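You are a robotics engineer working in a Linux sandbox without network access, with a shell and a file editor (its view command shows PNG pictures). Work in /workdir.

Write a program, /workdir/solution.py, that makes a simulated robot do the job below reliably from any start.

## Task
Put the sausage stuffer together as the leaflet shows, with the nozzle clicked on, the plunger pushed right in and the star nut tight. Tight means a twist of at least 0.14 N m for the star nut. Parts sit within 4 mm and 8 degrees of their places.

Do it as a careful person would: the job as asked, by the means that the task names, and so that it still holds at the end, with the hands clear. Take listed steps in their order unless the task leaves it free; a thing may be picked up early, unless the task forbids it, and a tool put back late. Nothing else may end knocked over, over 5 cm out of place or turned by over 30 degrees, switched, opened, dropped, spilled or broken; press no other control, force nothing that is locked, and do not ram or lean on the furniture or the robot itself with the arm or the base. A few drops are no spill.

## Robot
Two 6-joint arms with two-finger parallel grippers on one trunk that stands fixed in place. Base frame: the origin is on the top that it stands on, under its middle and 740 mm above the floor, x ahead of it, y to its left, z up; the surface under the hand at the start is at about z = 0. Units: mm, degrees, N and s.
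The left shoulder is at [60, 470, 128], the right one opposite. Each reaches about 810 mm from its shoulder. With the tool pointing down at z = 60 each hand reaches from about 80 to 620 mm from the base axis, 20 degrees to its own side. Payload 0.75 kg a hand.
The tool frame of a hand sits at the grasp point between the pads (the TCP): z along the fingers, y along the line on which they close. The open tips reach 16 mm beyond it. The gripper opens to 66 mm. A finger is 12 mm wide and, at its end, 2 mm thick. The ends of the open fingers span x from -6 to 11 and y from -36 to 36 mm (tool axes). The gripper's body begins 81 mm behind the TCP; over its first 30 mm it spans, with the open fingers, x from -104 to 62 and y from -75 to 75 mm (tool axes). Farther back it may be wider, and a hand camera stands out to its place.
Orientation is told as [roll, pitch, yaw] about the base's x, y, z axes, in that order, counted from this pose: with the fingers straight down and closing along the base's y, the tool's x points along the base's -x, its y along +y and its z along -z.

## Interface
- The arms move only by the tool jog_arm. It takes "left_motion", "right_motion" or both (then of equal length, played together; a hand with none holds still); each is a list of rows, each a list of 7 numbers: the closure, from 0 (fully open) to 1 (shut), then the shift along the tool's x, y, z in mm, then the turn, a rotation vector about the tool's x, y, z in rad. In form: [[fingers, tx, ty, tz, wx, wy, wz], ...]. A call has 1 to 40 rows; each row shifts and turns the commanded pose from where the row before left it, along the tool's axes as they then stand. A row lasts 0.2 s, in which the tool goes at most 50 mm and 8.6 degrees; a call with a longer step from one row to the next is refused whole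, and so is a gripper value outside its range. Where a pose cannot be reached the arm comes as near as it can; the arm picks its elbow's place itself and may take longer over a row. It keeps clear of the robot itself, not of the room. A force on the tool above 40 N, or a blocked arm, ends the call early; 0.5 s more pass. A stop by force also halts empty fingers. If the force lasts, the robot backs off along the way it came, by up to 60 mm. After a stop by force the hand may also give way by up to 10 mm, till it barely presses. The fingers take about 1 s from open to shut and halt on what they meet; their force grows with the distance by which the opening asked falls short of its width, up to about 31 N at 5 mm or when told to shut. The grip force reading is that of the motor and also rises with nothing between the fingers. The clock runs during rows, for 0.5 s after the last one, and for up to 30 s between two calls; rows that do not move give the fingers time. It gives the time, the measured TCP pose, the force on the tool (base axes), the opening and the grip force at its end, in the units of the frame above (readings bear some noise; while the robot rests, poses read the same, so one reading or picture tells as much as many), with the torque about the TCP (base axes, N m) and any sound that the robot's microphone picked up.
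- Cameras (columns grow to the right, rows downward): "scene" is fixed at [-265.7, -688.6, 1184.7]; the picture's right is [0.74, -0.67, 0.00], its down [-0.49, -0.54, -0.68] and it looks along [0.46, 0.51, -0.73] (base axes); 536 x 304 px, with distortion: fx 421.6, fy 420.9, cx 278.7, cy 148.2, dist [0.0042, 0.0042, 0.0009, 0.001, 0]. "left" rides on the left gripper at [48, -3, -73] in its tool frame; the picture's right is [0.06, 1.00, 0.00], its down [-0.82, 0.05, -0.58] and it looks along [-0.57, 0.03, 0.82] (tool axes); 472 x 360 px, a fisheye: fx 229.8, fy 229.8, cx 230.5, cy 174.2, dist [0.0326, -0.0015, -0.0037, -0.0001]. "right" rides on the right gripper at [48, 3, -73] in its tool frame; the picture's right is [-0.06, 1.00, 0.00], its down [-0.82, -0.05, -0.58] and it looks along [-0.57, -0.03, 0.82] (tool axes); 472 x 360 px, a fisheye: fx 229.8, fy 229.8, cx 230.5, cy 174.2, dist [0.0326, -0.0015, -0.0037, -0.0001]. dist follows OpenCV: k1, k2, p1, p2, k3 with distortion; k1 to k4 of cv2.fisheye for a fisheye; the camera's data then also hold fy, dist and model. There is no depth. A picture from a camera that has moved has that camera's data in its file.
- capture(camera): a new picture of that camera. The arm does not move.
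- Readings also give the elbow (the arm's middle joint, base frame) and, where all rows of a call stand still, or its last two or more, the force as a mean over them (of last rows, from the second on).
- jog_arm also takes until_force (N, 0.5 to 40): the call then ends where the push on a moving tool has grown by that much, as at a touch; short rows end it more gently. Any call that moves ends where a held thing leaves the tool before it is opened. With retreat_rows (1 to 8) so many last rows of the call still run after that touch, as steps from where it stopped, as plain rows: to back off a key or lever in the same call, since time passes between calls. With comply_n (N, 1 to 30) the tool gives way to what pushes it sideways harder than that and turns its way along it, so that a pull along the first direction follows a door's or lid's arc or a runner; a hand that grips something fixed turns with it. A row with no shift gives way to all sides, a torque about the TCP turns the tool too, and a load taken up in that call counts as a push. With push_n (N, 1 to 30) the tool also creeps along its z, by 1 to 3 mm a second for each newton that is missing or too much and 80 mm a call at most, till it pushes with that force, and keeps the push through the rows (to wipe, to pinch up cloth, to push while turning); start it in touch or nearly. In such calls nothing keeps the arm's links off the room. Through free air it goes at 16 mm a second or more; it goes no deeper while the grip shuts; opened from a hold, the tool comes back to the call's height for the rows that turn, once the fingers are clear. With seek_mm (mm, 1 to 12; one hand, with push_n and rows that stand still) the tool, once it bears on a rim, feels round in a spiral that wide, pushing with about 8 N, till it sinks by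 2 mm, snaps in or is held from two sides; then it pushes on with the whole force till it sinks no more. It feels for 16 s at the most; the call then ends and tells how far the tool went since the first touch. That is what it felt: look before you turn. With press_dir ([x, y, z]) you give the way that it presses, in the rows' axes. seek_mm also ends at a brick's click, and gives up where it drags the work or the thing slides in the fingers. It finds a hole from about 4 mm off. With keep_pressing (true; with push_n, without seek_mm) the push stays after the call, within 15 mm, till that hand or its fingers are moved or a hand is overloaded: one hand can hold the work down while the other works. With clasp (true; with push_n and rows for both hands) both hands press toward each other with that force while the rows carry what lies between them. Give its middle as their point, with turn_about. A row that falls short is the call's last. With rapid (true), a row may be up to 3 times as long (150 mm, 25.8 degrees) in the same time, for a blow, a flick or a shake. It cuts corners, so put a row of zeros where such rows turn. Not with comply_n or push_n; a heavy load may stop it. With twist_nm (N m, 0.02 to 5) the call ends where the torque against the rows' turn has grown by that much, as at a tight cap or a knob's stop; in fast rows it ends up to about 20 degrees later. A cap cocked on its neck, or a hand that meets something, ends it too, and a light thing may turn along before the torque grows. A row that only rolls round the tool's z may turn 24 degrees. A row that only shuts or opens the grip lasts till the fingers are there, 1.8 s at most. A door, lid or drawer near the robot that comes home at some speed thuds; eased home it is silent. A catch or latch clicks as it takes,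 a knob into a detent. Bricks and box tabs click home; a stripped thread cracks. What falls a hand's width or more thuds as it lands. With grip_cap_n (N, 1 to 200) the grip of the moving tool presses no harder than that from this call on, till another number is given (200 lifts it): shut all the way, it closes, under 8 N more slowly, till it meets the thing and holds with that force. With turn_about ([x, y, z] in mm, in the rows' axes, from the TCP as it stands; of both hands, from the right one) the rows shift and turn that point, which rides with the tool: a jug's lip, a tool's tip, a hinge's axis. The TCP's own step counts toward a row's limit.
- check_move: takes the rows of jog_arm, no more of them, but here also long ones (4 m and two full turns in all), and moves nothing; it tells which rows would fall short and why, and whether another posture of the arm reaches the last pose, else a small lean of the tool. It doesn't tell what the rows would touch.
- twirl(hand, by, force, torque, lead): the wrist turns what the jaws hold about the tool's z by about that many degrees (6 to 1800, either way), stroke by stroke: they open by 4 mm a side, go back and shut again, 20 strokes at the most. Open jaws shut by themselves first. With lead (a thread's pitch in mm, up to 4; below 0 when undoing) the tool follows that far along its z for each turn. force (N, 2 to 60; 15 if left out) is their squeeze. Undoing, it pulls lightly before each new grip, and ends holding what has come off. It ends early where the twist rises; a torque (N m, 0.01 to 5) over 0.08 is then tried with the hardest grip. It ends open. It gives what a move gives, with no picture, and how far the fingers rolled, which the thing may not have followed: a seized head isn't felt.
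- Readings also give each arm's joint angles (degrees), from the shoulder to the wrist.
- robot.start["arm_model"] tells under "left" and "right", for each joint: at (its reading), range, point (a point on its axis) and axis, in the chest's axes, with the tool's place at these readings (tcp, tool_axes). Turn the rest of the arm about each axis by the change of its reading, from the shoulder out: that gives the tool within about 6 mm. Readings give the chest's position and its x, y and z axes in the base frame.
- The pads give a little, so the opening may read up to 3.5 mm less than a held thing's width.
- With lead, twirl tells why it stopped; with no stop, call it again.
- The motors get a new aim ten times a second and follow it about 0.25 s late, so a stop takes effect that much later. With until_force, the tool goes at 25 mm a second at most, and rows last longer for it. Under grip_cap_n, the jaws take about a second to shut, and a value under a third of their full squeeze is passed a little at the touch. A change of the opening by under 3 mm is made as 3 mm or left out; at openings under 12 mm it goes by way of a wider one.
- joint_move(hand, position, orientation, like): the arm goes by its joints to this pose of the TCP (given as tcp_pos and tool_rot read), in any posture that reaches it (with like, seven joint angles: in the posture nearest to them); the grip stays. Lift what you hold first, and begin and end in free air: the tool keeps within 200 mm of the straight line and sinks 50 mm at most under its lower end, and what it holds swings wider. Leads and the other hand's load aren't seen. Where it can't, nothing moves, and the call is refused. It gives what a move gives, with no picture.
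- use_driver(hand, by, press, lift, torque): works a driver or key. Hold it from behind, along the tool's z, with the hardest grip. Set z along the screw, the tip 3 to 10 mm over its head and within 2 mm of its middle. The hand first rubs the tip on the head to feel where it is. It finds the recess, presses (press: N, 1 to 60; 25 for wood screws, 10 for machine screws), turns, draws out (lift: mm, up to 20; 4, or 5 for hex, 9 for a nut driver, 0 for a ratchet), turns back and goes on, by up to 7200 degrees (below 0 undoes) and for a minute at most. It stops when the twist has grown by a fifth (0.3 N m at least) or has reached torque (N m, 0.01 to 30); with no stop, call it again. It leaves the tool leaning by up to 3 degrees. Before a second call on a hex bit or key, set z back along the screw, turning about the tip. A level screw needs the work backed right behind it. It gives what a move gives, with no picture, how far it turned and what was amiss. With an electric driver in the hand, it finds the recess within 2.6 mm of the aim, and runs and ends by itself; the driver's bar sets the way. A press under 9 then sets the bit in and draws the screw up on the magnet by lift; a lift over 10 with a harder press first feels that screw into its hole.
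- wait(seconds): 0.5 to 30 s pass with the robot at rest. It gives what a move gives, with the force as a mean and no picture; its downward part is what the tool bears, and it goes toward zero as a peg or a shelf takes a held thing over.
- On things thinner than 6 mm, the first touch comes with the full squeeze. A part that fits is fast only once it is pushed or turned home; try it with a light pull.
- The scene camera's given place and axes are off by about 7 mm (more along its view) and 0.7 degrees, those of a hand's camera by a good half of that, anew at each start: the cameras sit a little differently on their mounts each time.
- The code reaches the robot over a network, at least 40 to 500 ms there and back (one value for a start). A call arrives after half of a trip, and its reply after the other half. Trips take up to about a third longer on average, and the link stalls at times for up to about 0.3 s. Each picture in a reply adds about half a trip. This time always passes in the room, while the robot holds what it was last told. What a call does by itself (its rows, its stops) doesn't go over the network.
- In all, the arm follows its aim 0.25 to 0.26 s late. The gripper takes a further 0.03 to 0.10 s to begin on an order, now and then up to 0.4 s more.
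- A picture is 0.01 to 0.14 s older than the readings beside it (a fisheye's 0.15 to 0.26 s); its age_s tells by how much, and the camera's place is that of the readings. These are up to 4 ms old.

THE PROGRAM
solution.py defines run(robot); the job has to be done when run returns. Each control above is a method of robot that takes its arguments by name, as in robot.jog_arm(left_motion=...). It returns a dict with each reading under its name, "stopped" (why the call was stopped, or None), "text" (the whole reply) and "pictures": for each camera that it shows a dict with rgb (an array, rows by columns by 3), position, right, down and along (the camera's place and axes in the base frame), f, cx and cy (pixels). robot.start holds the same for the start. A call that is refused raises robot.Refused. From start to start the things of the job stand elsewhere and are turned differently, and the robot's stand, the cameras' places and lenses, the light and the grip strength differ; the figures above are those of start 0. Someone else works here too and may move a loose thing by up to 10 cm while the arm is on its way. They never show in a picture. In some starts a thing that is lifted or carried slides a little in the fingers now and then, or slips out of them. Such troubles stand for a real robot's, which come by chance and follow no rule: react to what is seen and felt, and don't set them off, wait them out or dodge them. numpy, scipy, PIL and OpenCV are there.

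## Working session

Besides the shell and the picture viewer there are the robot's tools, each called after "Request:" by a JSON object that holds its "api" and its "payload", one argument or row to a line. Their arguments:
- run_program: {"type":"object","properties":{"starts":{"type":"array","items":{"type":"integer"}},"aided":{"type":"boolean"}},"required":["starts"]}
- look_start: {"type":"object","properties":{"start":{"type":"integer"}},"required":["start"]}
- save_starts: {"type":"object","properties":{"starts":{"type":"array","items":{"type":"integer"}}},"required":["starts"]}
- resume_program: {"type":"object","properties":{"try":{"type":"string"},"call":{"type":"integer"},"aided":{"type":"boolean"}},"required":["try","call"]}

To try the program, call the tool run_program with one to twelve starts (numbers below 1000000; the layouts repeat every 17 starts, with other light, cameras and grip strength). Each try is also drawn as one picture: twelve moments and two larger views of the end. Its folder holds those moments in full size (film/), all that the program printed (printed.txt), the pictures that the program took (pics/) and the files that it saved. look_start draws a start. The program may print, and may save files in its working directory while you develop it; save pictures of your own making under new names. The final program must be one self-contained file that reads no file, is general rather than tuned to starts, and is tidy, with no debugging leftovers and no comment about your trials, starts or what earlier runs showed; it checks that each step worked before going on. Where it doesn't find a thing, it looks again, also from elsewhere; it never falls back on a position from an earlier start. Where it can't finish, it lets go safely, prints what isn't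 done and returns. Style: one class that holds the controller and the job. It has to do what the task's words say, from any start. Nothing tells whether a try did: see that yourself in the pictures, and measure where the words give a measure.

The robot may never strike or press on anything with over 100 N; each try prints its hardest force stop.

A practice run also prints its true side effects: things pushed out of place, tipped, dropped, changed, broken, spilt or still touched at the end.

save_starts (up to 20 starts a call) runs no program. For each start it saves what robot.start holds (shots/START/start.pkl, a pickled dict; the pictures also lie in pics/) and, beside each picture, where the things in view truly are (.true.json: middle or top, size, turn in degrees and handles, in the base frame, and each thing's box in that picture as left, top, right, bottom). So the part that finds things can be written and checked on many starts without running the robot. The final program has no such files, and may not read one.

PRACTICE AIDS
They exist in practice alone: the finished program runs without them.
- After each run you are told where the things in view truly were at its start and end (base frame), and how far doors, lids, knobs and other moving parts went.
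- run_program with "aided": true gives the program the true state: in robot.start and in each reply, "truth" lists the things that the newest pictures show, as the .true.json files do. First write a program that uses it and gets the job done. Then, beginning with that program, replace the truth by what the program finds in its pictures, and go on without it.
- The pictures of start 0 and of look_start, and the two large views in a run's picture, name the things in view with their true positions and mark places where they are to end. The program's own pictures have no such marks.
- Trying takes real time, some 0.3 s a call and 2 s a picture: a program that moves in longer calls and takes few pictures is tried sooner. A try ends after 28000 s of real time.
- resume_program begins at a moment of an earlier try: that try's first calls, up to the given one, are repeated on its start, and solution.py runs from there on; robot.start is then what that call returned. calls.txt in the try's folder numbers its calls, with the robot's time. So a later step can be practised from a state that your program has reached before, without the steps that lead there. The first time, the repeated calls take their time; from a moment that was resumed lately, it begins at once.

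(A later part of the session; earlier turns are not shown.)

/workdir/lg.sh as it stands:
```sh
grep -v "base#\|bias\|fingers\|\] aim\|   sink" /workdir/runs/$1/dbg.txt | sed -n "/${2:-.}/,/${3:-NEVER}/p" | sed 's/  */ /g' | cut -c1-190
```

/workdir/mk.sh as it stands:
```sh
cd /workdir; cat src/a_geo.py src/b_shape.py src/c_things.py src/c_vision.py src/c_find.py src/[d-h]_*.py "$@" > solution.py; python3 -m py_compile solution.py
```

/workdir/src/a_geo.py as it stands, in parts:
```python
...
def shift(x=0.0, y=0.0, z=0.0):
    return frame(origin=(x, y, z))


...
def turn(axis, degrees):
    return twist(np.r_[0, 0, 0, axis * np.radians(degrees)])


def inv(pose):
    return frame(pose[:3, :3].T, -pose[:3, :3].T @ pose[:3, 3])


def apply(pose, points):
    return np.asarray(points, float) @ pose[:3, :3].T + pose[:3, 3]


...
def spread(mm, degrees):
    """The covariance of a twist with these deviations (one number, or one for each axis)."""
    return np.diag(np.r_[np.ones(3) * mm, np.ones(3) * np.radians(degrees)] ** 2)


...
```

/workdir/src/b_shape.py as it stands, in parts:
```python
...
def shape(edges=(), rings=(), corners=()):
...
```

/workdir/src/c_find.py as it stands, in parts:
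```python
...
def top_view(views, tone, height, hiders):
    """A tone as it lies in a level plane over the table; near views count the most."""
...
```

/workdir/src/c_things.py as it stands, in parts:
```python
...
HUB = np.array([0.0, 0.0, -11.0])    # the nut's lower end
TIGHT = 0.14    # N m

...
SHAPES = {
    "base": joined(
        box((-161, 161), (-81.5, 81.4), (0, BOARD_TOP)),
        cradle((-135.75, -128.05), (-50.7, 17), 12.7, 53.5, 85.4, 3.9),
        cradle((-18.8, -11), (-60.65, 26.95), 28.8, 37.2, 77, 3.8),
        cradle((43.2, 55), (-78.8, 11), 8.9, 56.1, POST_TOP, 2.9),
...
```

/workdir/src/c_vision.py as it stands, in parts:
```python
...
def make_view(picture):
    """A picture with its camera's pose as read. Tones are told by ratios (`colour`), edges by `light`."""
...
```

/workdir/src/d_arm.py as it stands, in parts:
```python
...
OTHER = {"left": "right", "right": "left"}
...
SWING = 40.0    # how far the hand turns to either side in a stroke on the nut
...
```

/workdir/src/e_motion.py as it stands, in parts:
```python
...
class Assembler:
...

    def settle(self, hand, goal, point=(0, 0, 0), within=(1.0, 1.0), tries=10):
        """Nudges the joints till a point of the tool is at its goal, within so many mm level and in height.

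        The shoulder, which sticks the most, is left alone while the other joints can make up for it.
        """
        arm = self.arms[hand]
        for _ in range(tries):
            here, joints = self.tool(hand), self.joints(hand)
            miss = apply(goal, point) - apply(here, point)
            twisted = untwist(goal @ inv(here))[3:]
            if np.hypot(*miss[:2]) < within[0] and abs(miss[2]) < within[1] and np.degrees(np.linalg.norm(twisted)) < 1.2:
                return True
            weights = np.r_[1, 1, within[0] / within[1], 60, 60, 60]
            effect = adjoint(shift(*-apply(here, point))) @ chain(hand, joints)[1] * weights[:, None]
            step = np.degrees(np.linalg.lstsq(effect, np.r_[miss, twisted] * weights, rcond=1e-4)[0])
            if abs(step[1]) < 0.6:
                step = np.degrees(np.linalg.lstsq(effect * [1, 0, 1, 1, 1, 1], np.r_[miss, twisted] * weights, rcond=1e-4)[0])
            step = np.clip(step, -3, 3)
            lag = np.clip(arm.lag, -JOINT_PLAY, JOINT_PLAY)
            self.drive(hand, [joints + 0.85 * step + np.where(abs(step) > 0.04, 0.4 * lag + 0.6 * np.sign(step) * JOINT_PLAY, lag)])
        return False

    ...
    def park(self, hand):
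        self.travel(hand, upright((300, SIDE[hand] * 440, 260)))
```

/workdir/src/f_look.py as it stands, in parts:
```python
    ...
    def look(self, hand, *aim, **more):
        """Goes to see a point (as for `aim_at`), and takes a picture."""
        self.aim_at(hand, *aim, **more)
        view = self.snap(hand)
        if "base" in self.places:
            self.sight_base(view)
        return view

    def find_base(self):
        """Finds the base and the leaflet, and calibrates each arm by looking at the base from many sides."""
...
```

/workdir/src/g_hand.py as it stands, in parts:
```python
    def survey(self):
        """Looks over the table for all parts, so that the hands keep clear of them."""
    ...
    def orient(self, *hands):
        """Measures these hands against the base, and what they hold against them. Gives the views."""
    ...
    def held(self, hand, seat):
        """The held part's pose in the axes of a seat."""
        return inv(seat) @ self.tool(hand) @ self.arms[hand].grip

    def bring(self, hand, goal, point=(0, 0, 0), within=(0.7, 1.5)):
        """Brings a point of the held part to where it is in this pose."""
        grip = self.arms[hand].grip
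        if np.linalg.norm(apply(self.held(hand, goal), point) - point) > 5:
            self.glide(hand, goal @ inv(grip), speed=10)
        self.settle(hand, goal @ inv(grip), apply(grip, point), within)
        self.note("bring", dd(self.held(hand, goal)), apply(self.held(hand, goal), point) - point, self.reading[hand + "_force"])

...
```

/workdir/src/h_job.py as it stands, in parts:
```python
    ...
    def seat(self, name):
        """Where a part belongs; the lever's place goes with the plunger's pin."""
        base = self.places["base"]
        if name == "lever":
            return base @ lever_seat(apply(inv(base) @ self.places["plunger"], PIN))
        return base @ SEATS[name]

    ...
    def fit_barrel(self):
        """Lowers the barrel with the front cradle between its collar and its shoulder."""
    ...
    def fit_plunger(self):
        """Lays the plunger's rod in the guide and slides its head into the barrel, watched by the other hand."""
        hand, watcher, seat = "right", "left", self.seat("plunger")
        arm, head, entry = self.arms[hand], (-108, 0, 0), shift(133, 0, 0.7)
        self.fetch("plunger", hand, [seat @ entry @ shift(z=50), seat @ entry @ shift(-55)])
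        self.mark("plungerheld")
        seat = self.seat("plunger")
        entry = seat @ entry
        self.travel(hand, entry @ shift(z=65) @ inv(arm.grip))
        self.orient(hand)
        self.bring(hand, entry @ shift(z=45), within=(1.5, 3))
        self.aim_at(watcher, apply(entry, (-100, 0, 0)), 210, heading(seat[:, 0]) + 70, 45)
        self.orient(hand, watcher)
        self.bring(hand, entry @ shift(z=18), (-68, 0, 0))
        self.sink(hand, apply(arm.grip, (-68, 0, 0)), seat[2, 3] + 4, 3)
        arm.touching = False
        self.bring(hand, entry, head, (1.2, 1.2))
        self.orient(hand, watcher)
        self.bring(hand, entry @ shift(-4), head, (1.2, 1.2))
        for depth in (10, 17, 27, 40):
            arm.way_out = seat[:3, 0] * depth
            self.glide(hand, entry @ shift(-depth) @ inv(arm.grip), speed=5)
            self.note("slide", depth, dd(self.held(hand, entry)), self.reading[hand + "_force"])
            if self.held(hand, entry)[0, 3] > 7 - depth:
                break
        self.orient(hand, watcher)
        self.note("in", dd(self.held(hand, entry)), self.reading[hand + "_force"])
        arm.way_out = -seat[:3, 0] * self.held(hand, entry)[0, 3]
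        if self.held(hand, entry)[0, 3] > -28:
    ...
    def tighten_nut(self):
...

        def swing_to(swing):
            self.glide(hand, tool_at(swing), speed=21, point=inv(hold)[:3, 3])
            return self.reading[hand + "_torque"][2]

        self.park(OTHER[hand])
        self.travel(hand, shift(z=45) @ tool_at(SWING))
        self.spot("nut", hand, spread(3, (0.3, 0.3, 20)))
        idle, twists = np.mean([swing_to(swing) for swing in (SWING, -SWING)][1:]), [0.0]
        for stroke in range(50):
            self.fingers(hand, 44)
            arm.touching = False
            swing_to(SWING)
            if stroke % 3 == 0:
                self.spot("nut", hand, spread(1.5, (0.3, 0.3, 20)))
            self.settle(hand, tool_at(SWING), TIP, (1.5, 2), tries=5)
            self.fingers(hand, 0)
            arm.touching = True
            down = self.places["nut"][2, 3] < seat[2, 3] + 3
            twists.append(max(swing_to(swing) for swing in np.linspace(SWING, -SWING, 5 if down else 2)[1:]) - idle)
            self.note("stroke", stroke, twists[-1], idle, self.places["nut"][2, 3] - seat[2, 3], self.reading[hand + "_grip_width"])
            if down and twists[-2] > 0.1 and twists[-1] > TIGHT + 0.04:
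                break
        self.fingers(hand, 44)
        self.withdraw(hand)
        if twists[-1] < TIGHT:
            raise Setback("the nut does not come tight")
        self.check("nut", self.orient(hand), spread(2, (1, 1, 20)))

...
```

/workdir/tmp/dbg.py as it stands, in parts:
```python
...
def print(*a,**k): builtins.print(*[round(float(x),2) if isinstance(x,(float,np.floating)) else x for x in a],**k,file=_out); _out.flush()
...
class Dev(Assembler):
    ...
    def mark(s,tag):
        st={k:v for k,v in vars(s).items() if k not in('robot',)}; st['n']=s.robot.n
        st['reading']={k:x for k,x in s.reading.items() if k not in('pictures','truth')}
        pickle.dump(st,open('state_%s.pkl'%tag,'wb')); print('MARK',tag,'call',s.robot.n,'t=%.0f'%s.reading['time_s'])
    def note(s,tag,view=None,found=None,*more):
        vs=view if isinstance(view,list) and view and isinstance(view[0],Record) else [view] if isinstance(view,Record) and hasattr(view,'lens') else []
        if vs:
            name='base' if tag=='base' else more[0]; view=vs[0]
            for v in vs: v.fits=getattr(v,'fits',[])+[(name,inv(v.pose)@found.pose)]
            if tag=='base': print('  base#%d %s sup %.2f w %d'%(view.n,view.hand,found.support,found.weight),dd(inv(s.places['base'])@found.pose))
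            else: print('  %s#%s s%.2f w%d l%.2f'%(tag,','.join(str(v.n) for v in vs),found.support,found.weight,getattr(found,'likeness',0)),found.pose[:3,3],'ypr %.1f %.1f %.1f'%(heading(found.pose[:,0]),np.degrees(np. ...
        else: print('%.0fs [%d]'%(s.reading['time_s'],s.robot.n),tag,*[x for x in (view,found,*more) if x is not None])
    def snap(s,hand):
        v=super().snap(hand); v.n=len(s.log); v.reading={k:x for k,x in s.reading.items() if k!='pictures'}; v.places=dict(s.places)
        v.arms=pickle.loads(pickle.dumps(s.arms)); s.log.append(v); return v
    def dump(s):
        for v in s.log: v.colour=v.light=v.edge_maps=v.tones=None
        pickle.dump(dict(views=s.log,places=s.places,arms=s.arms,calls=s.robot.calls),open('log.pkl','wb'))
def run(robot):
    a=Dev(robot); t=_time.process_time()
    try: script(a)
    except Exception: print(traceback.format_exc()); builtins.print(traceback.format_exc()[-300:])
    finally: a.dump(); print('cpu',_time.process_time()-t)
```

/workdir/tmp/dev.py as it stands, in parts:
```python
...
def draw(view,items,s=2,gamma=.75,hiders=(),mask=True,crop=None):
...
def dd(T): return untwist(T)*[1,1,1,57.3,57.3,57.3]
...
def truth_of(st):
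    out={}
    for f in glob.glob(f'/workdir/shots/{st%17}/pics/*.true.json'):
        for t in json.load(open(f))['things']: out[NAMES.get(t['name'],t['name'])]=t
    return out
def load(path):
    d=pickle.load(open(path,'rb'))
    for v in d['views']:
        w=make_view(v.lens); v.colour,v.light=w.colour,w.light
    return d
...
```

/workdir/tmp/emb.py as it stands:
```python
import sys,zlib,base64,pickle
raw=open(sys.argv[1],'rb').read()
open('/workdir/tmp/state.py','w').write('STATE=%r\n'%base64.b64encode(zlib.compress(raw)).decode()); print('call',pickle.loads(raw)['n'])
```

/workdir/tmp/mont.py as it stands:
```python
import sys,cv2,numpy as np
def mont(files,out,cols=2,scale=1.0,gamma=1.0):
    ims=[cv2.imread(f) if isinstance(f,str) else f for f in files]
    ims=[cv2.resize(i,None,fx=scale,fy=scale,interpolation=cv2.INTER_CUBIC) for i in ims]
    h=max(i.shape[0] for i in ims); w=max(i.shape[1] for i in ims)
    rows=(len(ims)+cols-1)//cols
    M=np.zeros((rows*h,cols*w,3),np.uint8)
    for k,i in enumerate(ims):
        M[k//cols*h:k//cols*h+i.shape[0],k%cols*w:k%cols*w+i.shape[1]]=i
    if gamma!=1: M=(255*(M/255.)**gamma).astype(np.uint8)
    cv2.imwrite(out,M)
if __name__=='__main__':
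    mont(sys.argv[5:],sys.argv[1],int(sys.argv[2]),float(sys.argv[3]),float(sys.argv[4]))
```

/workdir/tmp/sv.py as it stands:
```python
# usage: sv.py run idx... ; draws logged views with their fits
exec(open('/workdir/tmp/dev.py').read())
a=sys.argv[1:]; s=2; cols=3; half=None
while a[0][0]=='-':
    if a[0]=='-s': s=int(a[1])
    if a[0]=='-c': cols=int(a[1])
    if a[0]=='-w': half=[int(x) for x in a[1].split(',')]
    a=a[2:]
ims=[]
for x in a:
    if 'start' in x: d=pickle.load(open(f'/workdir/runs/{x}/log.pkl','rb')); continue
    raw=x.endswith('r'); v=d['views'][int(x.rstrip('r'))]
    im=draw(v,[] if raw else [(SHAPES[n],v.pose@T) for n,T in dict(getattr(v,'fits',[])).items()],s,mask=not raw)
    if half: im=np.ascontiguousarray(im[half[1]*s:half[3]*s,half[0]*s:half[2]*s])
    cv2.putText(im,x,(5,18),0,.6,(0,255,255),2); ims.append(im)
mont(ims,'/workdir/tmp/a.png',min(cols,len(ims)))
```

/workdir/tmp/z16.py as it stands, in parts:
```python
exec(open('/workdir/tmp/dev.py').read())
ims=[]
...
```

```bash
cd /workdir && python3 - <<'E'
p='tmp/dbg.py'; s=open(p).read()
s=s.replace("s.log.append(v); return v","s.log.append(v)\n        for o in s.log[:-(17 if 'leaflet' not in s.places else 6)]:\n            if o.light is not None: o.colour=o.light=o.edge_maps=o.tones=None\n        return v")
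s=s.replace("print('cpu',_time.process_time()-t)","print('cpu',_time.process_time()-t,'rss MB',__import__('resource').getrusage(0).ru_maxrss/1024)")
open(p,'w').write(s)
E
rm -rf runs/00* runs/01[0-6]*/pics; sh lg.sh 024_start0 "MARK check_nozzle" "MARK push_pl"; sh lg.sh 024_start0 "MARK fit_lever"
```

```text
MARK check_nozzle call 238 t=574
 located#46 s0.85 w127 l0.82 [ 306.1 -129.3 31.4] ypr -83.5 0.6 0.3 plunger
585s [242] plan 0.01 [ 13.3 0. 6.9 -177.3 0. 31.3] [ 13.3 0. 6.9 -177.3 0. 31.3]
 spot#47 s0.89 w122 l0.68 [ 306.6 -131.1 33.5] ypr -83.4 0.4 0.7 plunger
 spot#48 s0.88 w141 l0.55 [ 306.1 -131.1 32.9] ypr -83.4 0.2 0.7 plunger
 spot#49 s0.87 w148 l0.52 [ 306.1 -131.2 32.5] ypr -83.4 -0.2 0.8 plunger
609s [263] shut 15.1 30.9 [1.7 1.4 0.4 0.3 0.2 0.1]
 gauge#50 s0.83 w91 l0.00 [ 304.7 -133.5 87.3] ypr -84.1 1.0 0.7 plunger 15.1 [ 0.7 -1.4 0.7 0.3 -0.4 -0.2]
MARK plungerheld call 266 t=612
 gauge#51 s0.88 w97 l0.00 [421.7 -73.6 137.3] ypr -90.2 -0.7 0.8 plunger 15.1 [ 0.5 0.2 -0.8 0.4 0.4 -0.2]
621s [272] bring [-0.7 0.6 1.5 -0. 0.4 0. ] [-0.7 0.6 1.5] [0.7, 1.7, 2.0]
 gauge#52,53 s0.72 w149 l0.00 [419.1 -72. 110.9] ypr -89.9 0.2 0.3 plunger 15.1 [-1.7 0.6 -0.2 0.9 -0.5 0.1]
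633s [281] bring [ 0.3 0.3 -0.7 -0.2 -0.1 0.2] [ 0.3 0.1 -0.8] [-1.0, -1.0, 0.5]
639s [288] bring [-1. 0.8 1.1 -0.6 -0.2 0.1] [-1. 0.5 0.6] [0.1, 0.7, 1.2]
 gauge#54,55 s0.76 w115 l0.00 [420. -69.8 68.6] ypr -90.2 0.2 -1.1 plunger 15.1 [-1.7 -0.3 -0. 0.1 -0.1 -0.1]
650s [302] bring [ 0.6 0.4 -0.8 -0.3 -0.1 0.5] [ 0.6 -0.5 -0.9] [0.9, 0.5, -2.0]
651s [303] slide 10 [-9.8 0.6 3.6 0.5 0.1 0.3] [-5.2, -5.1, -0.4]
652s [304] slide 17 [-12.1 2.2 -1.8 -0.1 -0.6 0.1] [-7.0, -10.2, -0.2]
654s [305] slide 27 [-15.3 2.7 -7.1 -0.5 -1.5 -0. ] [-9.4, -15.6, -3.0]
 gauge#56,57 s0.56 w68 l0.00 [420.3 -59. 59.7] ypr -90.7 -4.8 -0.4 plunger 15.1 [ 1.6 -0.2 -0.9 -1.3 6.8 0.3]
 gauge#56,57 s0.60 w70 l0.00 [420.9 -48.5 59.2] ypr -90.9 -3.6 1.2 plunger 15.1 [-9. 0.3 -1. 0.2 5.6 -0.1]
656s [309] in [-25.3 1.9 -8.6 1.2 3.6 -0.9] [-8.4, -14.5, -2.0]
Setback while putting the plunger in: the plunger's head catches on the barrel
 gauge#58 s0.74 w92 l0.00 [416.2 -63.3 137.1] ypr -90.5 -9.4 1.8 plunger 15.1 [ 2.6 -0.4 4.1 0.9 3.4 -0.2]
MARK plungerheld call 317 t=673
 gauge#59 s0.85 w107 l0.00 [419.4 -79.5 137.9] ypr -89.9 -1.7 -0.0 plunger 15.1 [ 7. 0.2 0.8 -0.1 0.6 0.1]
681s [324] bring [-0.3 -0.1 -0. -0. -0.1 0.1] [-0.3 -0.1 -0. ] [-0.6, -0.1, 2.0]
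 gauge#60,61 s0.80 w181 l0.00 [418.4 -75.2 110.8] ypr -89.7 0.8 -0.4 plunger 15.1 [ 2.1 -0.5 0.3 -0. 0.1 0.2]
695s [336] bring [-0.1 0.8 0.1 0. -0.2 0.1] [-0.1 0.7 -0.1] [0.6, -0.2, 0.8]
702s [346] bring [ 0.9 -0.6 -1.4 -0.4 0.1 0.1] [ 0.9 -0.8 -1.2] [0.7, 0.7, -3.8]
 gauge#62,63 s0.85 w172 l0.00 [418.6 -75.6 68.6] ypr -90.1 -5.4 -0.2 plunger 15.1 [ 0.9 0.3 0.6 0.2 5.3 -0.2]
709s [354] bring [-0.8 0.2 0.4 0.2 0.3 0. ] [-0.8 0.2 0.9] [1.9, 1.2, 3.7]
710s [355] slide 10 [-7.2 -0.1 -1. 0.2 -0.3 -0.4] [-6.3, -6.5, 0.4]
711s [356] slide 17 [-15.7 0.4 -1. -0.3 -0.4 -0.1] [-6.4, -7.6, 0.5]
713s [357] slide 27 [-28.6 0.7 -0.9 -0.3 -0.3 0.1] [-7.1, -8.8, 0.6]
714s [358] slide 40 [-40.3 0.8 -2.5 -0.3 -0.2 -0. ] [-8.4, -10.2, 3.1]
 gauge#64,65 s0.95 w103 l0.00 [419.6 -32. 66.9] ypr -89.9 -3.1 -2.4 plunger 15.1 [-1.5 -0.5 2.1 -2.1 3.7 0.2]
717s [362] in [-41.8 0.5 -0.9 -2.3 3.1 0.2] [-5.9, -7.4, 1.9]
MARK fit_plunger call 366 t=726
 part#66 s0.70 w73 l0.00 [418.7 -27. 67.8] ypr -89.9 -2.4 -0.2 plunger [86.3 -0.3 0.7 -0.2 2.4 0.1]
743s [377] shove 86.29 [88. -2.5 -5.3 -0.2 -0.5 -0. ] [-4.4, -3.6, -0.3]
745s [378] shove 64.97 [66. -1.8 -0.7 -0. -0.3 0.3] [-4.4, -3.2, -0.8]
746s [379] shove 43.65 [43. 0.2 -1.2 -0.1 -0.3 0.2] [-5.6, -4.6, 0.1]
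748s [380] shove 22.32 [20.6 1.4 -1.6 -0. -0.4 0.3] [-5.2, -5.1, -0.3]
749s [381] shove 1.0 [ 1.4 2.1 -5. -0.2 -0.4 -0.1] [-6.0, -6.3, -1.2]
750s [382] shove 4 [ 0.2 2.3 -4.8 -0.3 -0.4 -0.5] [-3.2, -7.5, -1.3]
752s [383] shove 8 [-0.1 3.1 -4.5 0.1 -0.4 -0.3] [1.6, -7.1, 0.5]
 part#67 s0.89 w76 l0.00 [419.3 58.4 67.3] ypr -89.9 0.2 -0.6 plunger [ 0.8 0.1 0.2 -0.5 -0.2 0.1]
MARK push_plunger call 389 t=759
MARK fit_lever call 566 t=981
 located#98 s0.77 w26 l0.99 [262.4 74.7 9.8] ypr -25.8 1.2 -2.2 nut
1005s [578] relay 2.47 [ 220. -60. 11. -0. -0. -150.]
1005s [578] plan 0.0 [ 0.8 0. 12.7 0. 165. 0. ] [ 0.4 -0.6 12.7 83.3 144.3 -11. ]
 spot#101 s0.81 w51 l1.00 [262.9 73.8 9.3] ypr -27.7 0.9 -1.2 nut
 spot#102 s0.79 w62 l1.00 [263.1 73.9 9.3] ypr -27.8 1.0 -1.0 nut
 spot#103 s0.73 w74 l1.00 [263. 73.9 9.3] ypr -28.3 0.9 -1.1 nut
1038s [605] shut 30.8 31.5 [-0. -0.3 0.3 -0.6 -0.7 -0.3]
 gauge#104 s0.82 w49 l0.00 [262.5 75.2 66.7] ypr -88.7 -0.0 -0.2 nut 30.8 [ 0.1 0.7 0.2 0. 0.8 -0.2]
 gauge#105 s0.79 w47 l0.00 [219.8 -62.6 72.1] ypr -149.2 0.7 -0.3 nut 30.8 [ 0.2 -0.1 -0.5 0.1 -0.7 1. ]
1051s [614] bring [ 0.3 -1. -2. -0.3 -0.2 0.2] [ 0.3 -1. -2. ] [1.7, -3.7, 1.6]
1054s [617] bring [ 0.1 1.2 -0.3 -0.7 0. -0.1] [ 0.1 1.2 -0.3] [1.2, -1.9, 0.7]
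1062s [627] laid [ 0.7 1.9 -1.9 -1.4 0. -0. ]
 located#106 s0.91 w27 l0.97 [220.1 -60.4 10.2] ypr 29.2 0.1 0.1 nut
1082s [635] plan 0.38 [ -0.5 0. 12.9 0. 160. 0. ] [ 0.2 -0.4 12.9 -145.6 84.1 25.7]
 spot#107 s0.74 w51 l1.00 [219.1 -60.1 9.5] ypr 28.6 -0.0 0.4 nut
 spot#108 s0.68 w58 l1.00 [218.7 -60. 9.4] ypr 28.4 -0.1 0.6 nut
 spot#109 s0.66 w72 l1.00 [218.9 -60.1 9.3] ypr 28.5 -0.1 0.7 nut
1114s [665] shut 30.8 30.8 [ 0.6 0. 0. -0.3 0. 0.1]
 gauge#110 s0.79 w51 l0.00 [217.6 -61.2 64.2] ypr 148.4 0.8 0.3 nut 30.8 [ 0.2 0.6 0.3 -0.1 0.1 -0.2]
MARK nutheld call 668 t=1117
 gauge#111 s0.79 w53 l0.00 [490. -89.5 152.7] ypr 61.7 -0.1 0.8 nut 30.8 [-1.9 0.3 -0.3 0.2 -0.5 0.2]
1129s [676] bring [-0.2 -0.2 0.3 0.1 0.4 0.1] [-0.3 -0.2 0.3] [-5.9, -6.1, -3.0]
 gauge#112,113 s0.75 w55 l0.00 [488.7 -85.9 128.3] ypr 62.2 -0.5 0.4 nut 30.8 [-0.6 0.1 0.6 0.4 0.3 0.4]
1140s [683] bring [ 0.3 -0.4 -0.7 -0.1 -0.1 -0.1] [ 0.3 -0.5 -0.7] [5.5, 4.3, 0.8]
 gauge#114,115 s0.76 w57 l0.00 [489.7 -84.2 113.9] ypr 61.6 -0.1 0.2 nut 30.8 [-0.1 0.3 0.1 0. 0.3 -0.5]
1142s [687] over [1. 0.7 8.6]
1151s [697] bring [0. 0.6 0.1 0.1 0.2 0.1] [-0. 0.7 0.1] [-1.1, -0.6, -1.8]
 gauge#116,117 s0.67 w48 l0.00 [489.3 -83.8 109.4] ypr 62.0 -0.5 -0.1 nut 30.8 [ 0.1 -0.1 -0.5 -0.4 -0.1 -0.2]
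1153s [701] over [0.6 1.1 4.1]
1162s [711] bring [ 2. -1.2 1.4 0.1 -0.2 0.2] [ 2.1 -1.2 1.4] [3.3, 1.6, 0.4]
 gauge#118,119 s0.72 w54 l0.00 [490.5 -84.2 111.7] ypr 61.8 0.3 -0.0 nut 30.8 [ 0. 0. 0.4 0.1 0.3 -0.2]
1164s [715] over [1.9 0.8 6.4]
1173s [725] bring [ 0.1 0.3 -0.5 0.1 0.1 -0.2] [ 0.1 0.3 -0.5] [4.3, 3.2, 0.9]
 gauge#120,121 s0.71 w53 l0.00 [489.1 -84.4 108.7] ypr 62.2 0.1 0.2 nut 30.8 [ 0.5 -0.2 0. 0.1 -0.2 0.3]
1175s [729] over [0.4 0.6 3.4]
 gauge#122,123 s0.67 w50 l0.00 [490.2 -83.2 98.1] ypr 60.7 -0.1 1.9 nut 30.8 [-0.1 0.3 -0.4 1.2 -0.9 -1.6]
1186s [743] on [ 1.2 1.9 -7.2]
 part#124,125 s0.72 w85 l0.00 [488.8 -85. 98.7] ypr 1.6 0.6 0.3 nut [ 0. 0.2 6.7 0.7 -0.2 91.7]
MARK start_nut call 752 t=1200
 spot#126 s0.75 w67 l0.98 [488.6 -85. 99.9] ypr 3.2 0.5 0.3 nut
 spot#127 s0.68 w75 l0.99 [488.9 -84.9 99.8] ypr 4.8 0.5 0.3 nut
1233s [766] stroke 0 0.0 0.01 7.77 30.5
1245s [770] stroke 1 0.05 0.01 7.77 30.5
1258s [775] stroke 2 0.02 0.01 7.77 30.8
 spot#128 s0.66 w74 l0.97 [488.6 -84.9 98.8] ypr 2.6 0.3 0.3 nut
1272s [781] stroke 3 0.08 0.01 6.81 30.5
1286s [786] stroke 4 0.07 0.01 6.81 30.2
1299s [791] stroke 5 0.09 0.01 6.81 30.8
 spot#129 s0.62 w75 l0.97 [488.7 -84.8 98. ] ypr -1.2 0.3 0.4 nut
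1314s [798] stroke 6 0.05 0.01 6.04 30.8
1327s [803] stroke 7 0.05 0.01 6.04 30.5
1340s [808] stroke 8 0.08 0.01 6.04 30.2
 spot#130 s0.64 w73 l0.97 [488.5 -84.3 97. ] ypr -12.5 -0.3 0.6 nut
1356s [816] stroke 9 0.01 0.01 5.0 30.5
1370s [823] stroke 10 0.03 0.01 5.0 30.8
1384s [831] stroke 11 0.05 0.01 5.0 30.5
 spot#131 s0.67 w79 l0.99 [488.6 -84.6 96.2] ypr -20.1 -0.4 0.7 nut
1399s [839] stroke 12 0.0 0.01 4.24 30.2
1411s [843] stroke 13 0.06 0.01 4.24 30.5
1425s [850] stroke 14 0.05 0.01 4.24 30.8
 spot#132 s0.69 w78 l0.99 [488.4 -85. 95.6] ypr -27.0 -0.4 0.6 nut
1442s [859] stroke 15 0.05 0.01 3.59 30.2
1454s [863] stroke 16 0.04 0.01 3.59 30.5
1468s [868] stroke 17 0.08 0.01 3.59 30.8
 spot#133 s0.74 w76 l1.00 [488.7 -84.6 94.3] ypr -34.9 -0.2 0.8 nut
1484s [877] stroke 18 0.09 0.01 2.28 30.8
1499s [885] stroke 19 0.05 0.01 2.28 30.2
1512s [892] stroke 20 0.05 0.01 2.28 30.2
 spot#134 s0.71 w78 l1.00 [488.7 -84.7 93.6] ypr -39.7 -0.3 0.8 nut
1529s [902] stroke 21 0.06 0.01 1.58 30.8
1544s [910] stroke 22 0.07 0.01 1.58 30.8
1558s [917] stroke 23 0.05 0.01 1.58 30.2
 spot#135 s0.71 w77 l1.00 [488.8 -84.5 92.6] ypr -44.0 -0.3 0.7 nut
1575s [928] stroke 24 0.05 0.01 0.63 30.8
1590s [936] stroke 25 0.38 0.01 0.63 30.8
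1605s [944] stroke 26 0.57 0.01 0.63 30.5
 part#136 s0.79 w58 l0.00 [489. -84.6 90.5] ypr -57.3 -0.5 0.3 nut [-0.3 0.3 -1.5 0.2 0.6 32.8]
MARK tighten_nut call 949 t=1612
The stuffer is put together.
cpu 693.38
```

```bash
cd /workdir && python3 tmp/sv.py -c 2 -s 3 -w 110,40,400,260 024_start0 54 55 56 57r
```

```text
(no output)
```

View /workdir/tmp/a.png

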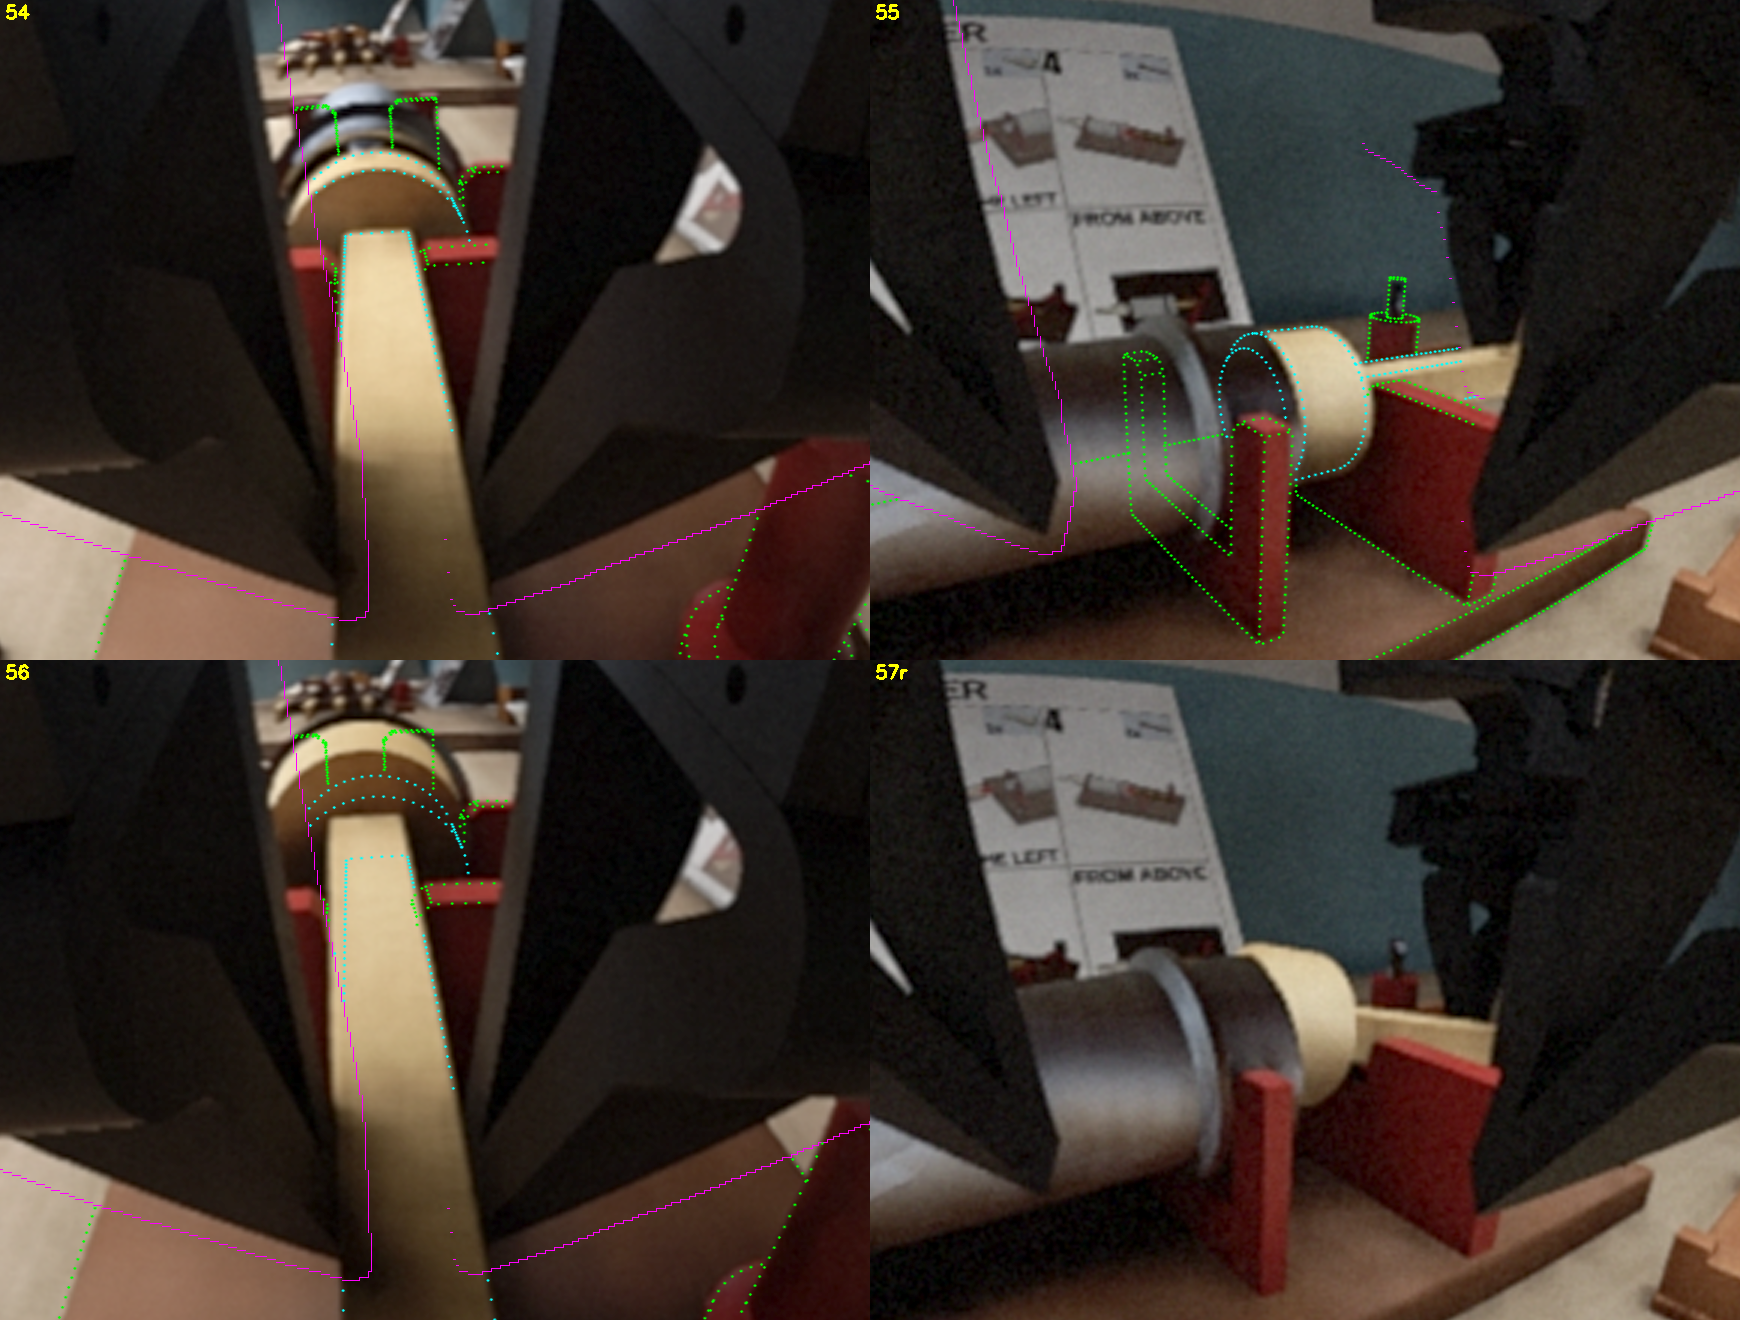

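```bash
cd /workdir && python3 - <<'E'
p='src/e_motion.py'; s=open(p).read()
s=s.replace('within=(1.0, 1.0), tries=10):','within=(1.0, 1.0), tries=10, spare=0.6):').replace('if abs(step[1]) < 0.6:','if abs(step[1]) < spare:')
s=s.replace('is left alone while the other joints can make up for it.','is left alone unless it is off by over `spare` degrees.')
open(p,'w').write(s)
p='src/h_job.py'; s=open(p).read()
a=s.index('        self.bring(hand, entry, head, (1.2, 1.2))'); b=s.index('            arm.way_out = seat[:3, 0] * depth')
s=s[:a]+'''        for _ in range(2):
            self.bring(hand, entry @ shift(*head) @ turn(Y, -1.5) @ inv(shift(*head)), head, (1.0, 1.0))
            self.orient(hand, watcher)
        # The head enters with the shoulder at rest, whose friction would make it jump.
        for depth in (2, 5, 8, 11, 14):
            self.settle(hand, entry @ shift(-depth) @ inv(arm.grip), apply(arm.grip, head), (0.8, 0.8), tries=3, spare=np.inf)
            arm.touching = depth > 4
            self.note("enter", depth, dd(self.held(hand, entry)), apply(self.held(hand, entry), head) - head, self.reading[hand + "_force"])
        for depth in (20, 29, 40):
'''+s[b:]
s=s.replace('shift(133, 0, 0.7)','shift(133, 0, 0.2)')
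s=s.replace('''            twists.append(max(swing_to(swing) for swing in np.linspace(SWING, -SWING, 5 if down else 2)[1:]) - idle)
''','''            twists.append(0.0)
            for swing in np.linspace(SWING, -SWING, 9 if down else 2)[1:]:
                twists[-1] = max(twists[-1], swing_to(swing) - idle)
                if twists[-1] > FIRM:
                    break
''').replace('if down and twists[-2] > 0.1 and twists[-1] > TIGHT + 0.04:','if down and (twists[-1] > FIRM or min(twists[-2:]) > TIGHT + 0.07):')
s=s.replace('seat[2, 3] + 3\n','seat[2, 3] + 2.5\n').replace('spread(2, (1, 1, 20)))','spread(2, (1, 1, 20)), 4.0)')
s=s.replace('''        idle, twists = np.mean([swing_to(swing) for swing in (SWING, -SWING)][1:]), [0.0]
''','''        swing_to(SWING)
        idle, twists = swing_to(-SWING), [0.0]
''')
open(p,'w').write(s)
E
sed -i 's/^TIGHT = 0.14    # N m/TIGHT, FIRM = 0.14, 0.3    # N m: the least twist for the nut, and the one aimed at/' src/c_things.py
python3 tmp/emb.py runs/024_start4/state_fit_barrel.pkl; ls runs/024_start4 runs/024_start4/pics | head -20; ls shots/4/pics shots/15/pics; python3 - <<'E'
import cv2,numpy as np
ims=[cv2.resize(cv2.imread(f'/workdir/shots/{s}/pics/000_scene.png'),None,fx=1.7,fy=1.7) for s in (4,15)]
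cv2.imwrite('/workdir/tmp/a.png',np.hstack(ims))
E
cat > tmp/x7.py <<'E'
exec(open('/workdir/tmp/dev.py').read())
for st in range(17):
    t=truth_of(st); print(st,' '.join('%s(%d,%d,%d)'%(k.replace(' rest','R')[:8],*v['centre'][:2],v.get('yaw',0)) for k,v in sorted(t.items()) if 'basin' not in k))
E
python3 tmp/x7.py
```

```text
call 120
runs/024_start4:
dbg.txt
pics
printed.txt
solution.py
state_find_base.pkl
state_fit_barrel.pkl
state_survey.pkl

runs/024_start4/pics:
000_left.json
000_left.png
000_right.json
000_right.png
000_scene.json
000_scene.png
006_left.json
006_left.png
010_left.json
010_left.png
shots/15/pics:
000_left.json
000_left.png
000_left.true.json
000_right.json
000_right.png
000_right.true.json
000_scene.json
000_scene.png
000_scene.true.json

shots/4/pics:
000_left.json
000_left.png
000_left.true.json
000_right.json
000_right.png
000_right.true.json
000_scene.json
000_scene.png
000_scene.true.json
0 barrel(273,259,10) barrelR(269,260,-80) leaflet(703,117,-89) lever(570,-306,-90) leverR(561,-272,180) nozzle(446,379,-141) nozzleR(444,374,-121) nut(448,276,154) plunger(308,-132,-83) plungerR(307,-124,-83)
1 barrel(238,155,30) barrelR(234,155,-60) leaflet(693,-14,-89) lever(388,-239,-69) leverR(411,-235,-169) nozzle(289,354,-108) nozzleR(289,348,-88) nut(447,273,78) plunger(207,-64,-109) plungerR(210,-57,-109)
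2 barrel(192,253,30) barrelR(188,253,-60) leaflet(691,198,-92) lever(455,-230,-106) nozzle(327,401,-75) nozzleR(330,397,-55) nut(550,393,-100) plunger(279,-96,-53)
3 barrel(271,120,2) barrelR(267,121,-88) leaflet(681,48,-81) lever(434,-319,108) leverR(546,-272,175) nozzle(367,385,-99) nozzleR(368,380,-79) nut(489,254,-128) plunger(296,-127,-96) plungerR(297,-119,-96)
4 barrel(100,159,22) barrelR(96,159,-68) leaflet(608,157,-90) lever(394,-205,-175) leverR(380,-290,180) nozzle(195,370,-108) nozzleR(195,364,-88) nut(376,300,18) plunger(123,-172,-117)
5 barrel(147,215,33) barrelR(143,215,-57) leaflet(589,257,-82) lever(415,-196,88) leverR(430,-240,-180) nozzle(243,424,-145) nozzleR(239,419,-125) nut(377,412,-124) plunger(250,-101,-94)
6 barrel(224,174,21) barrelR(220,174,-69) leaflet(662,73,-83) lever(480,-390,-141) leverR(551,-314,-167) nozzle(268,372,-141) nozzleR(265,367,-121) nut(458,276,172) plunger(223,-130,-115) plungerR(226,-123,-115)
7 barrel(227,212,33) barrelR(223,212,-57) lever(431,-126,-136) nozzle(463,399,-146) nozzleR(460,395,-126) nut(547,420,-43) plunger(199,-20,-66)
8 barrel(226,270,13) barrelR(222,272,-77) lever(487,-272,174) nozzle(402,488,-80) nozzleR(405,483,-61) nut(512,366,94) plunger(308,-53,-78)
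9 barrel(285,239,5) barrelR(281,241,-85) leaflet(682,111,-86) lever(491,-247,20) leverR(467,-280,-169) nozzle(459,365,-113) nozzleR(459,360,-93) nut(473,284,-106) plunger(244,-76,-96) plungerR(244,-68,-96)
10 barrel(250,193,34) barrelR(246,193,-56) leaflet(673,120,-85) lever(443,-280,-60) leverR(505,-295,-154) nozzle(386,302,-82) nozzleR(389,298,-62) nut(438,386,-140) plunger(184,-123,-52) plungerR(179,-117,-52)
11 barrel(257,228,-30) barrelR(255,231,-120) leaflet(655,57,-90) lever(496,-252,28) leverR(587,-239,147) nozzle(468,366,-85) nozzleR(470,361,-65) nut(496,244,-123) plunger(191,-33,-88) plungerR(191,-25,-88)
12 barrel(249,262,19) barrelR(245,263,-71) leaflet(644,251,-81) lever(469,-169,-135) nozzle(404,423,-115) nozzleR(403,418,-95) nut(472,357,23) plunger(230,51,-72) plungerR(228,58,-72)
13 barrel(168,149,14) barrelR(164,150,-76) leaflet(617,65,-96) lever(454,-303,-104) leverR(418,-291,172) nozzle(329,360,-129) nozzleR(327,355,-109) nut(366,203,171) plunger(204,-159,-117) plungerR(208,-152,-117)
14 barrel(262,217,8) barrelR(259,218,-82) leaflet(702,117,-92) lever(554,-242,-91) leverR(506,-268,-179) nozzle(446,347,-89) nozzleR(448,342,-69) nut(552,217,-127) plunger(290,-119,-95) plungerR(291,-112,-95)
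15 barrel(192,80,-22) barrelR(189,83,-112) leaflet(601,15,-90) lever(467,-201,87) leverR(380,-390,180) nozzle(136,237,-80) nozzleR(138,232,-60) nut(440,162,42) plunger(120,-192,-66) plungerR(116,-185,-66)
16 barrel(198,202,23) barrelR(194,203,-67) lever(462,-177,37) leverR(472,-216,171) nozzle(298,368,-146) nozzleR(295,363,-126) nut(445,368,71) plunger(241,-41,-67) plungerR(238,-34,-67)
```

View /workdir/tmp/a.png

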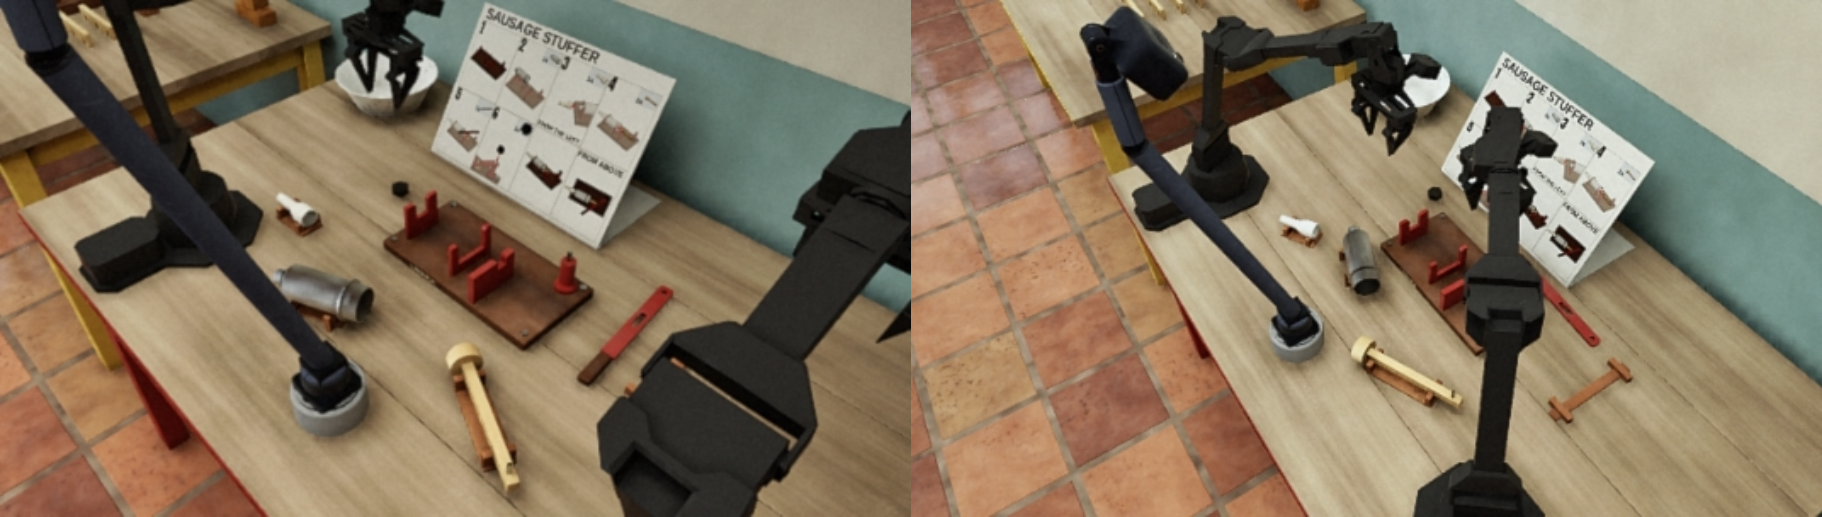

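```bash
cd /workdir && cat > tmp/x8.py <<'E'
def script(a):
    a.find_base(); a.survey(); a.mark('survey'); a.fit_barrel(); a.mark('barrel')
    for hand,spot in (('left',(300,-20)),('right',(300,20)),('left',(180,-20)),('right',(180,20))):
        a.park(OTHER[hand]); a.look(hand,(*spot,0),380,slant=20)
E
sh mk.sh tmp/dbg.py tmp/x8.py
```

```text
(no output)
```

Request:
{"api": "run_program", "payload": {
  "starts": [4,15],
  "aided": true
}}

```text
start 4: the program ran to its end; ended at 197 s after 94 calls; force stops 0; side effects: none; picture: runs/025_start4/film.png
truly, at the start (base frame, mm): stuffer barrel middle [100.0, 159.0, 42.0], turned 22.0 degrees; plunger middle [123.0, -172.0, 33.0], turned -117.0 degrees; stuffer lever middle [394.0, -205.0, 6.0], turned -175.0 degrees; sausage nozzle middle [195.0, 370.0, 30.0], turned -108.0 degrees; star nut middle [376.0, 300.0, 11.0], turned 18.0 degrees; nozzle rest middle [195.0, 364.0, 13.0], turned -88.0 degrees; leaflet middle [608.0, 157.0, 133.0], turned -90.0 degrees; barrel rest middle [96.0, 159.0, 15.0], turned -68.0 degrees; lever rest middle [380.0, -290.0, 8.0], turned 180.0 degrees
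truly, at the end (base frame, mm): stuffer barrel middle [97.0, 157.0, 41.0], turned -157.0 degrees; plunger middle [123.0, -172.0, 33.0], turned -117.0 degrees; stuffer lever middle [394.0, -205.0, 6.0], turned -175.0 degrees; star nut middle [376.0, 300.0, 11.0], turned 18.0 degrees; barrel rest middle [95.0, 159.0, 15.0], turned -67.0 degrees; lever rest middle [380.0, -290.0, 8.0], turned 180.0 degrees; plunger rest middle [126.0, -165.0, 14.0], turned -117.0 degrees
solution.py", line 738, in glide
    self.drive(hand, aims[1:] + lags)
    ~~~~~~~~~~^^^^^^^^^^^^^^^^^^^^^^^
  File "solution.py", line 714, in drive
    raise Setback(stopped)
<run_path>.Setback: stopped in row 7 (left hand): the held thing left the tool; the commanded pose is now the measured one

start 15: the program ran to its end; ended at 295 s after 137 calls; force stops 0; side effects: none; picture: runs/025_start15/film.png
truly, at the start (base frame, mm): stuffer barrel middle [192.0, 80.0, 42.0], turned -22.0 degrees; plunger middle [120.0, -192.0, 33.0], turned -66.0 degrees; stuffer lever middle [467.0, -201.0, 6.0], turned 87.0 degrees; sausage nozzle middle [136.0, 237.0, 30.0], turned -80.0 degrees; star nut middle [440.0, 162.0, 11.0], turned 42.0 degrees; barrel rest middle [189.0, 83.0, 15.0], turned -112.0 degrees; leaflet middle [601.0, 15.0, 133.0], turned -90.0 degrees; plunger rest middle [116.0, -185.0, 14.0], turned -66.0 degrees; nozzle rest middle [138.0, 232.0, 13.0], turned -60.0 degrees; lever rest middle [380.0, -390.0, 8.0], turned 180.0 degrees
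truly, at the end (base frame, mm): stuffer barrel middle [321.0, 18.0, 68.0], turned 0.0 degrees; plunger middle [120.0, -192.0, 33.0], turned -66.0 degrees; stuffer lever middle [467.0, -201.0, 6.0], turned 87.0 degrees; sausage nozzle middle [136.0, 237.0, 30.0], turned -80.0 degrees; star nut middle [440.0, 162.0, 11.0], turned 42.0 degrees; plunger rest middle [116.0, -185.0, 14.0], turned -66.0 degrees; barrel rest middle [189.0, 83.0, 15.0], turned -112.0 degrees; nozzle rest middle [138.0, 232.0, 13.0], turned -60.0 degrees; meat basin middle [580.0, 480.0, 36.0], turned -90.0 degrees; lever rest middle [380.0, -390.0, 8.0], turned 180.0 degrees; leaflet middle [601.0, 15.0, 133.0], turned -90.0 degrees
```

```bash
cd /workdir; tail -qn1 runs/025*/dbg.txt; cat > tmp/x9.py <<'E'
exec(open('/workdir/tmp/dev.py').read())
ims=[]
for r in sys.argv[1:]:
    d=pickle.load(open(f'/workdir/runs/{r}/log.pkl','rb')); vs=d['views'][-4:]
    for v in vs:
        w=make_view(v.lens); v.colour,v.light=w.colour,w.light
    H=[(SHAPES[n],p) for n,p in d['places'].items()]
    for sel in (vs[:2],vs):
        m=top_view(sel,'table',0,H); im=cv2.cvtColor(np.uint8(np.clip(m,0,1)*255),cv2.COLOR_GRAY2BGR)
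        for x in range(100,700,100): im[:,int((x-30)/3)]=(0,0,255)
        for y in range(-500,600,100): im[int((y+600)/3)]=(0,0,255) if y else (0,255,0)
        ims.append(cv2.resize(np.ascontiguousarray(im[60:-80].transpose(1,0,2)[::-1,::-1]),None,fx=2,fy=2))
    ims.append(cv2.resize(draw(vs[2],[],1),ims[-1].shape[1::-1]))
mont(ims,'/workdir/tmp/a.png',3)
E
python3 tmp/x9.py 025_start4 025_start15
```

```text
cpu 38.67 rss MB 448.12
cpu 32.97 rss MB 455.26
```

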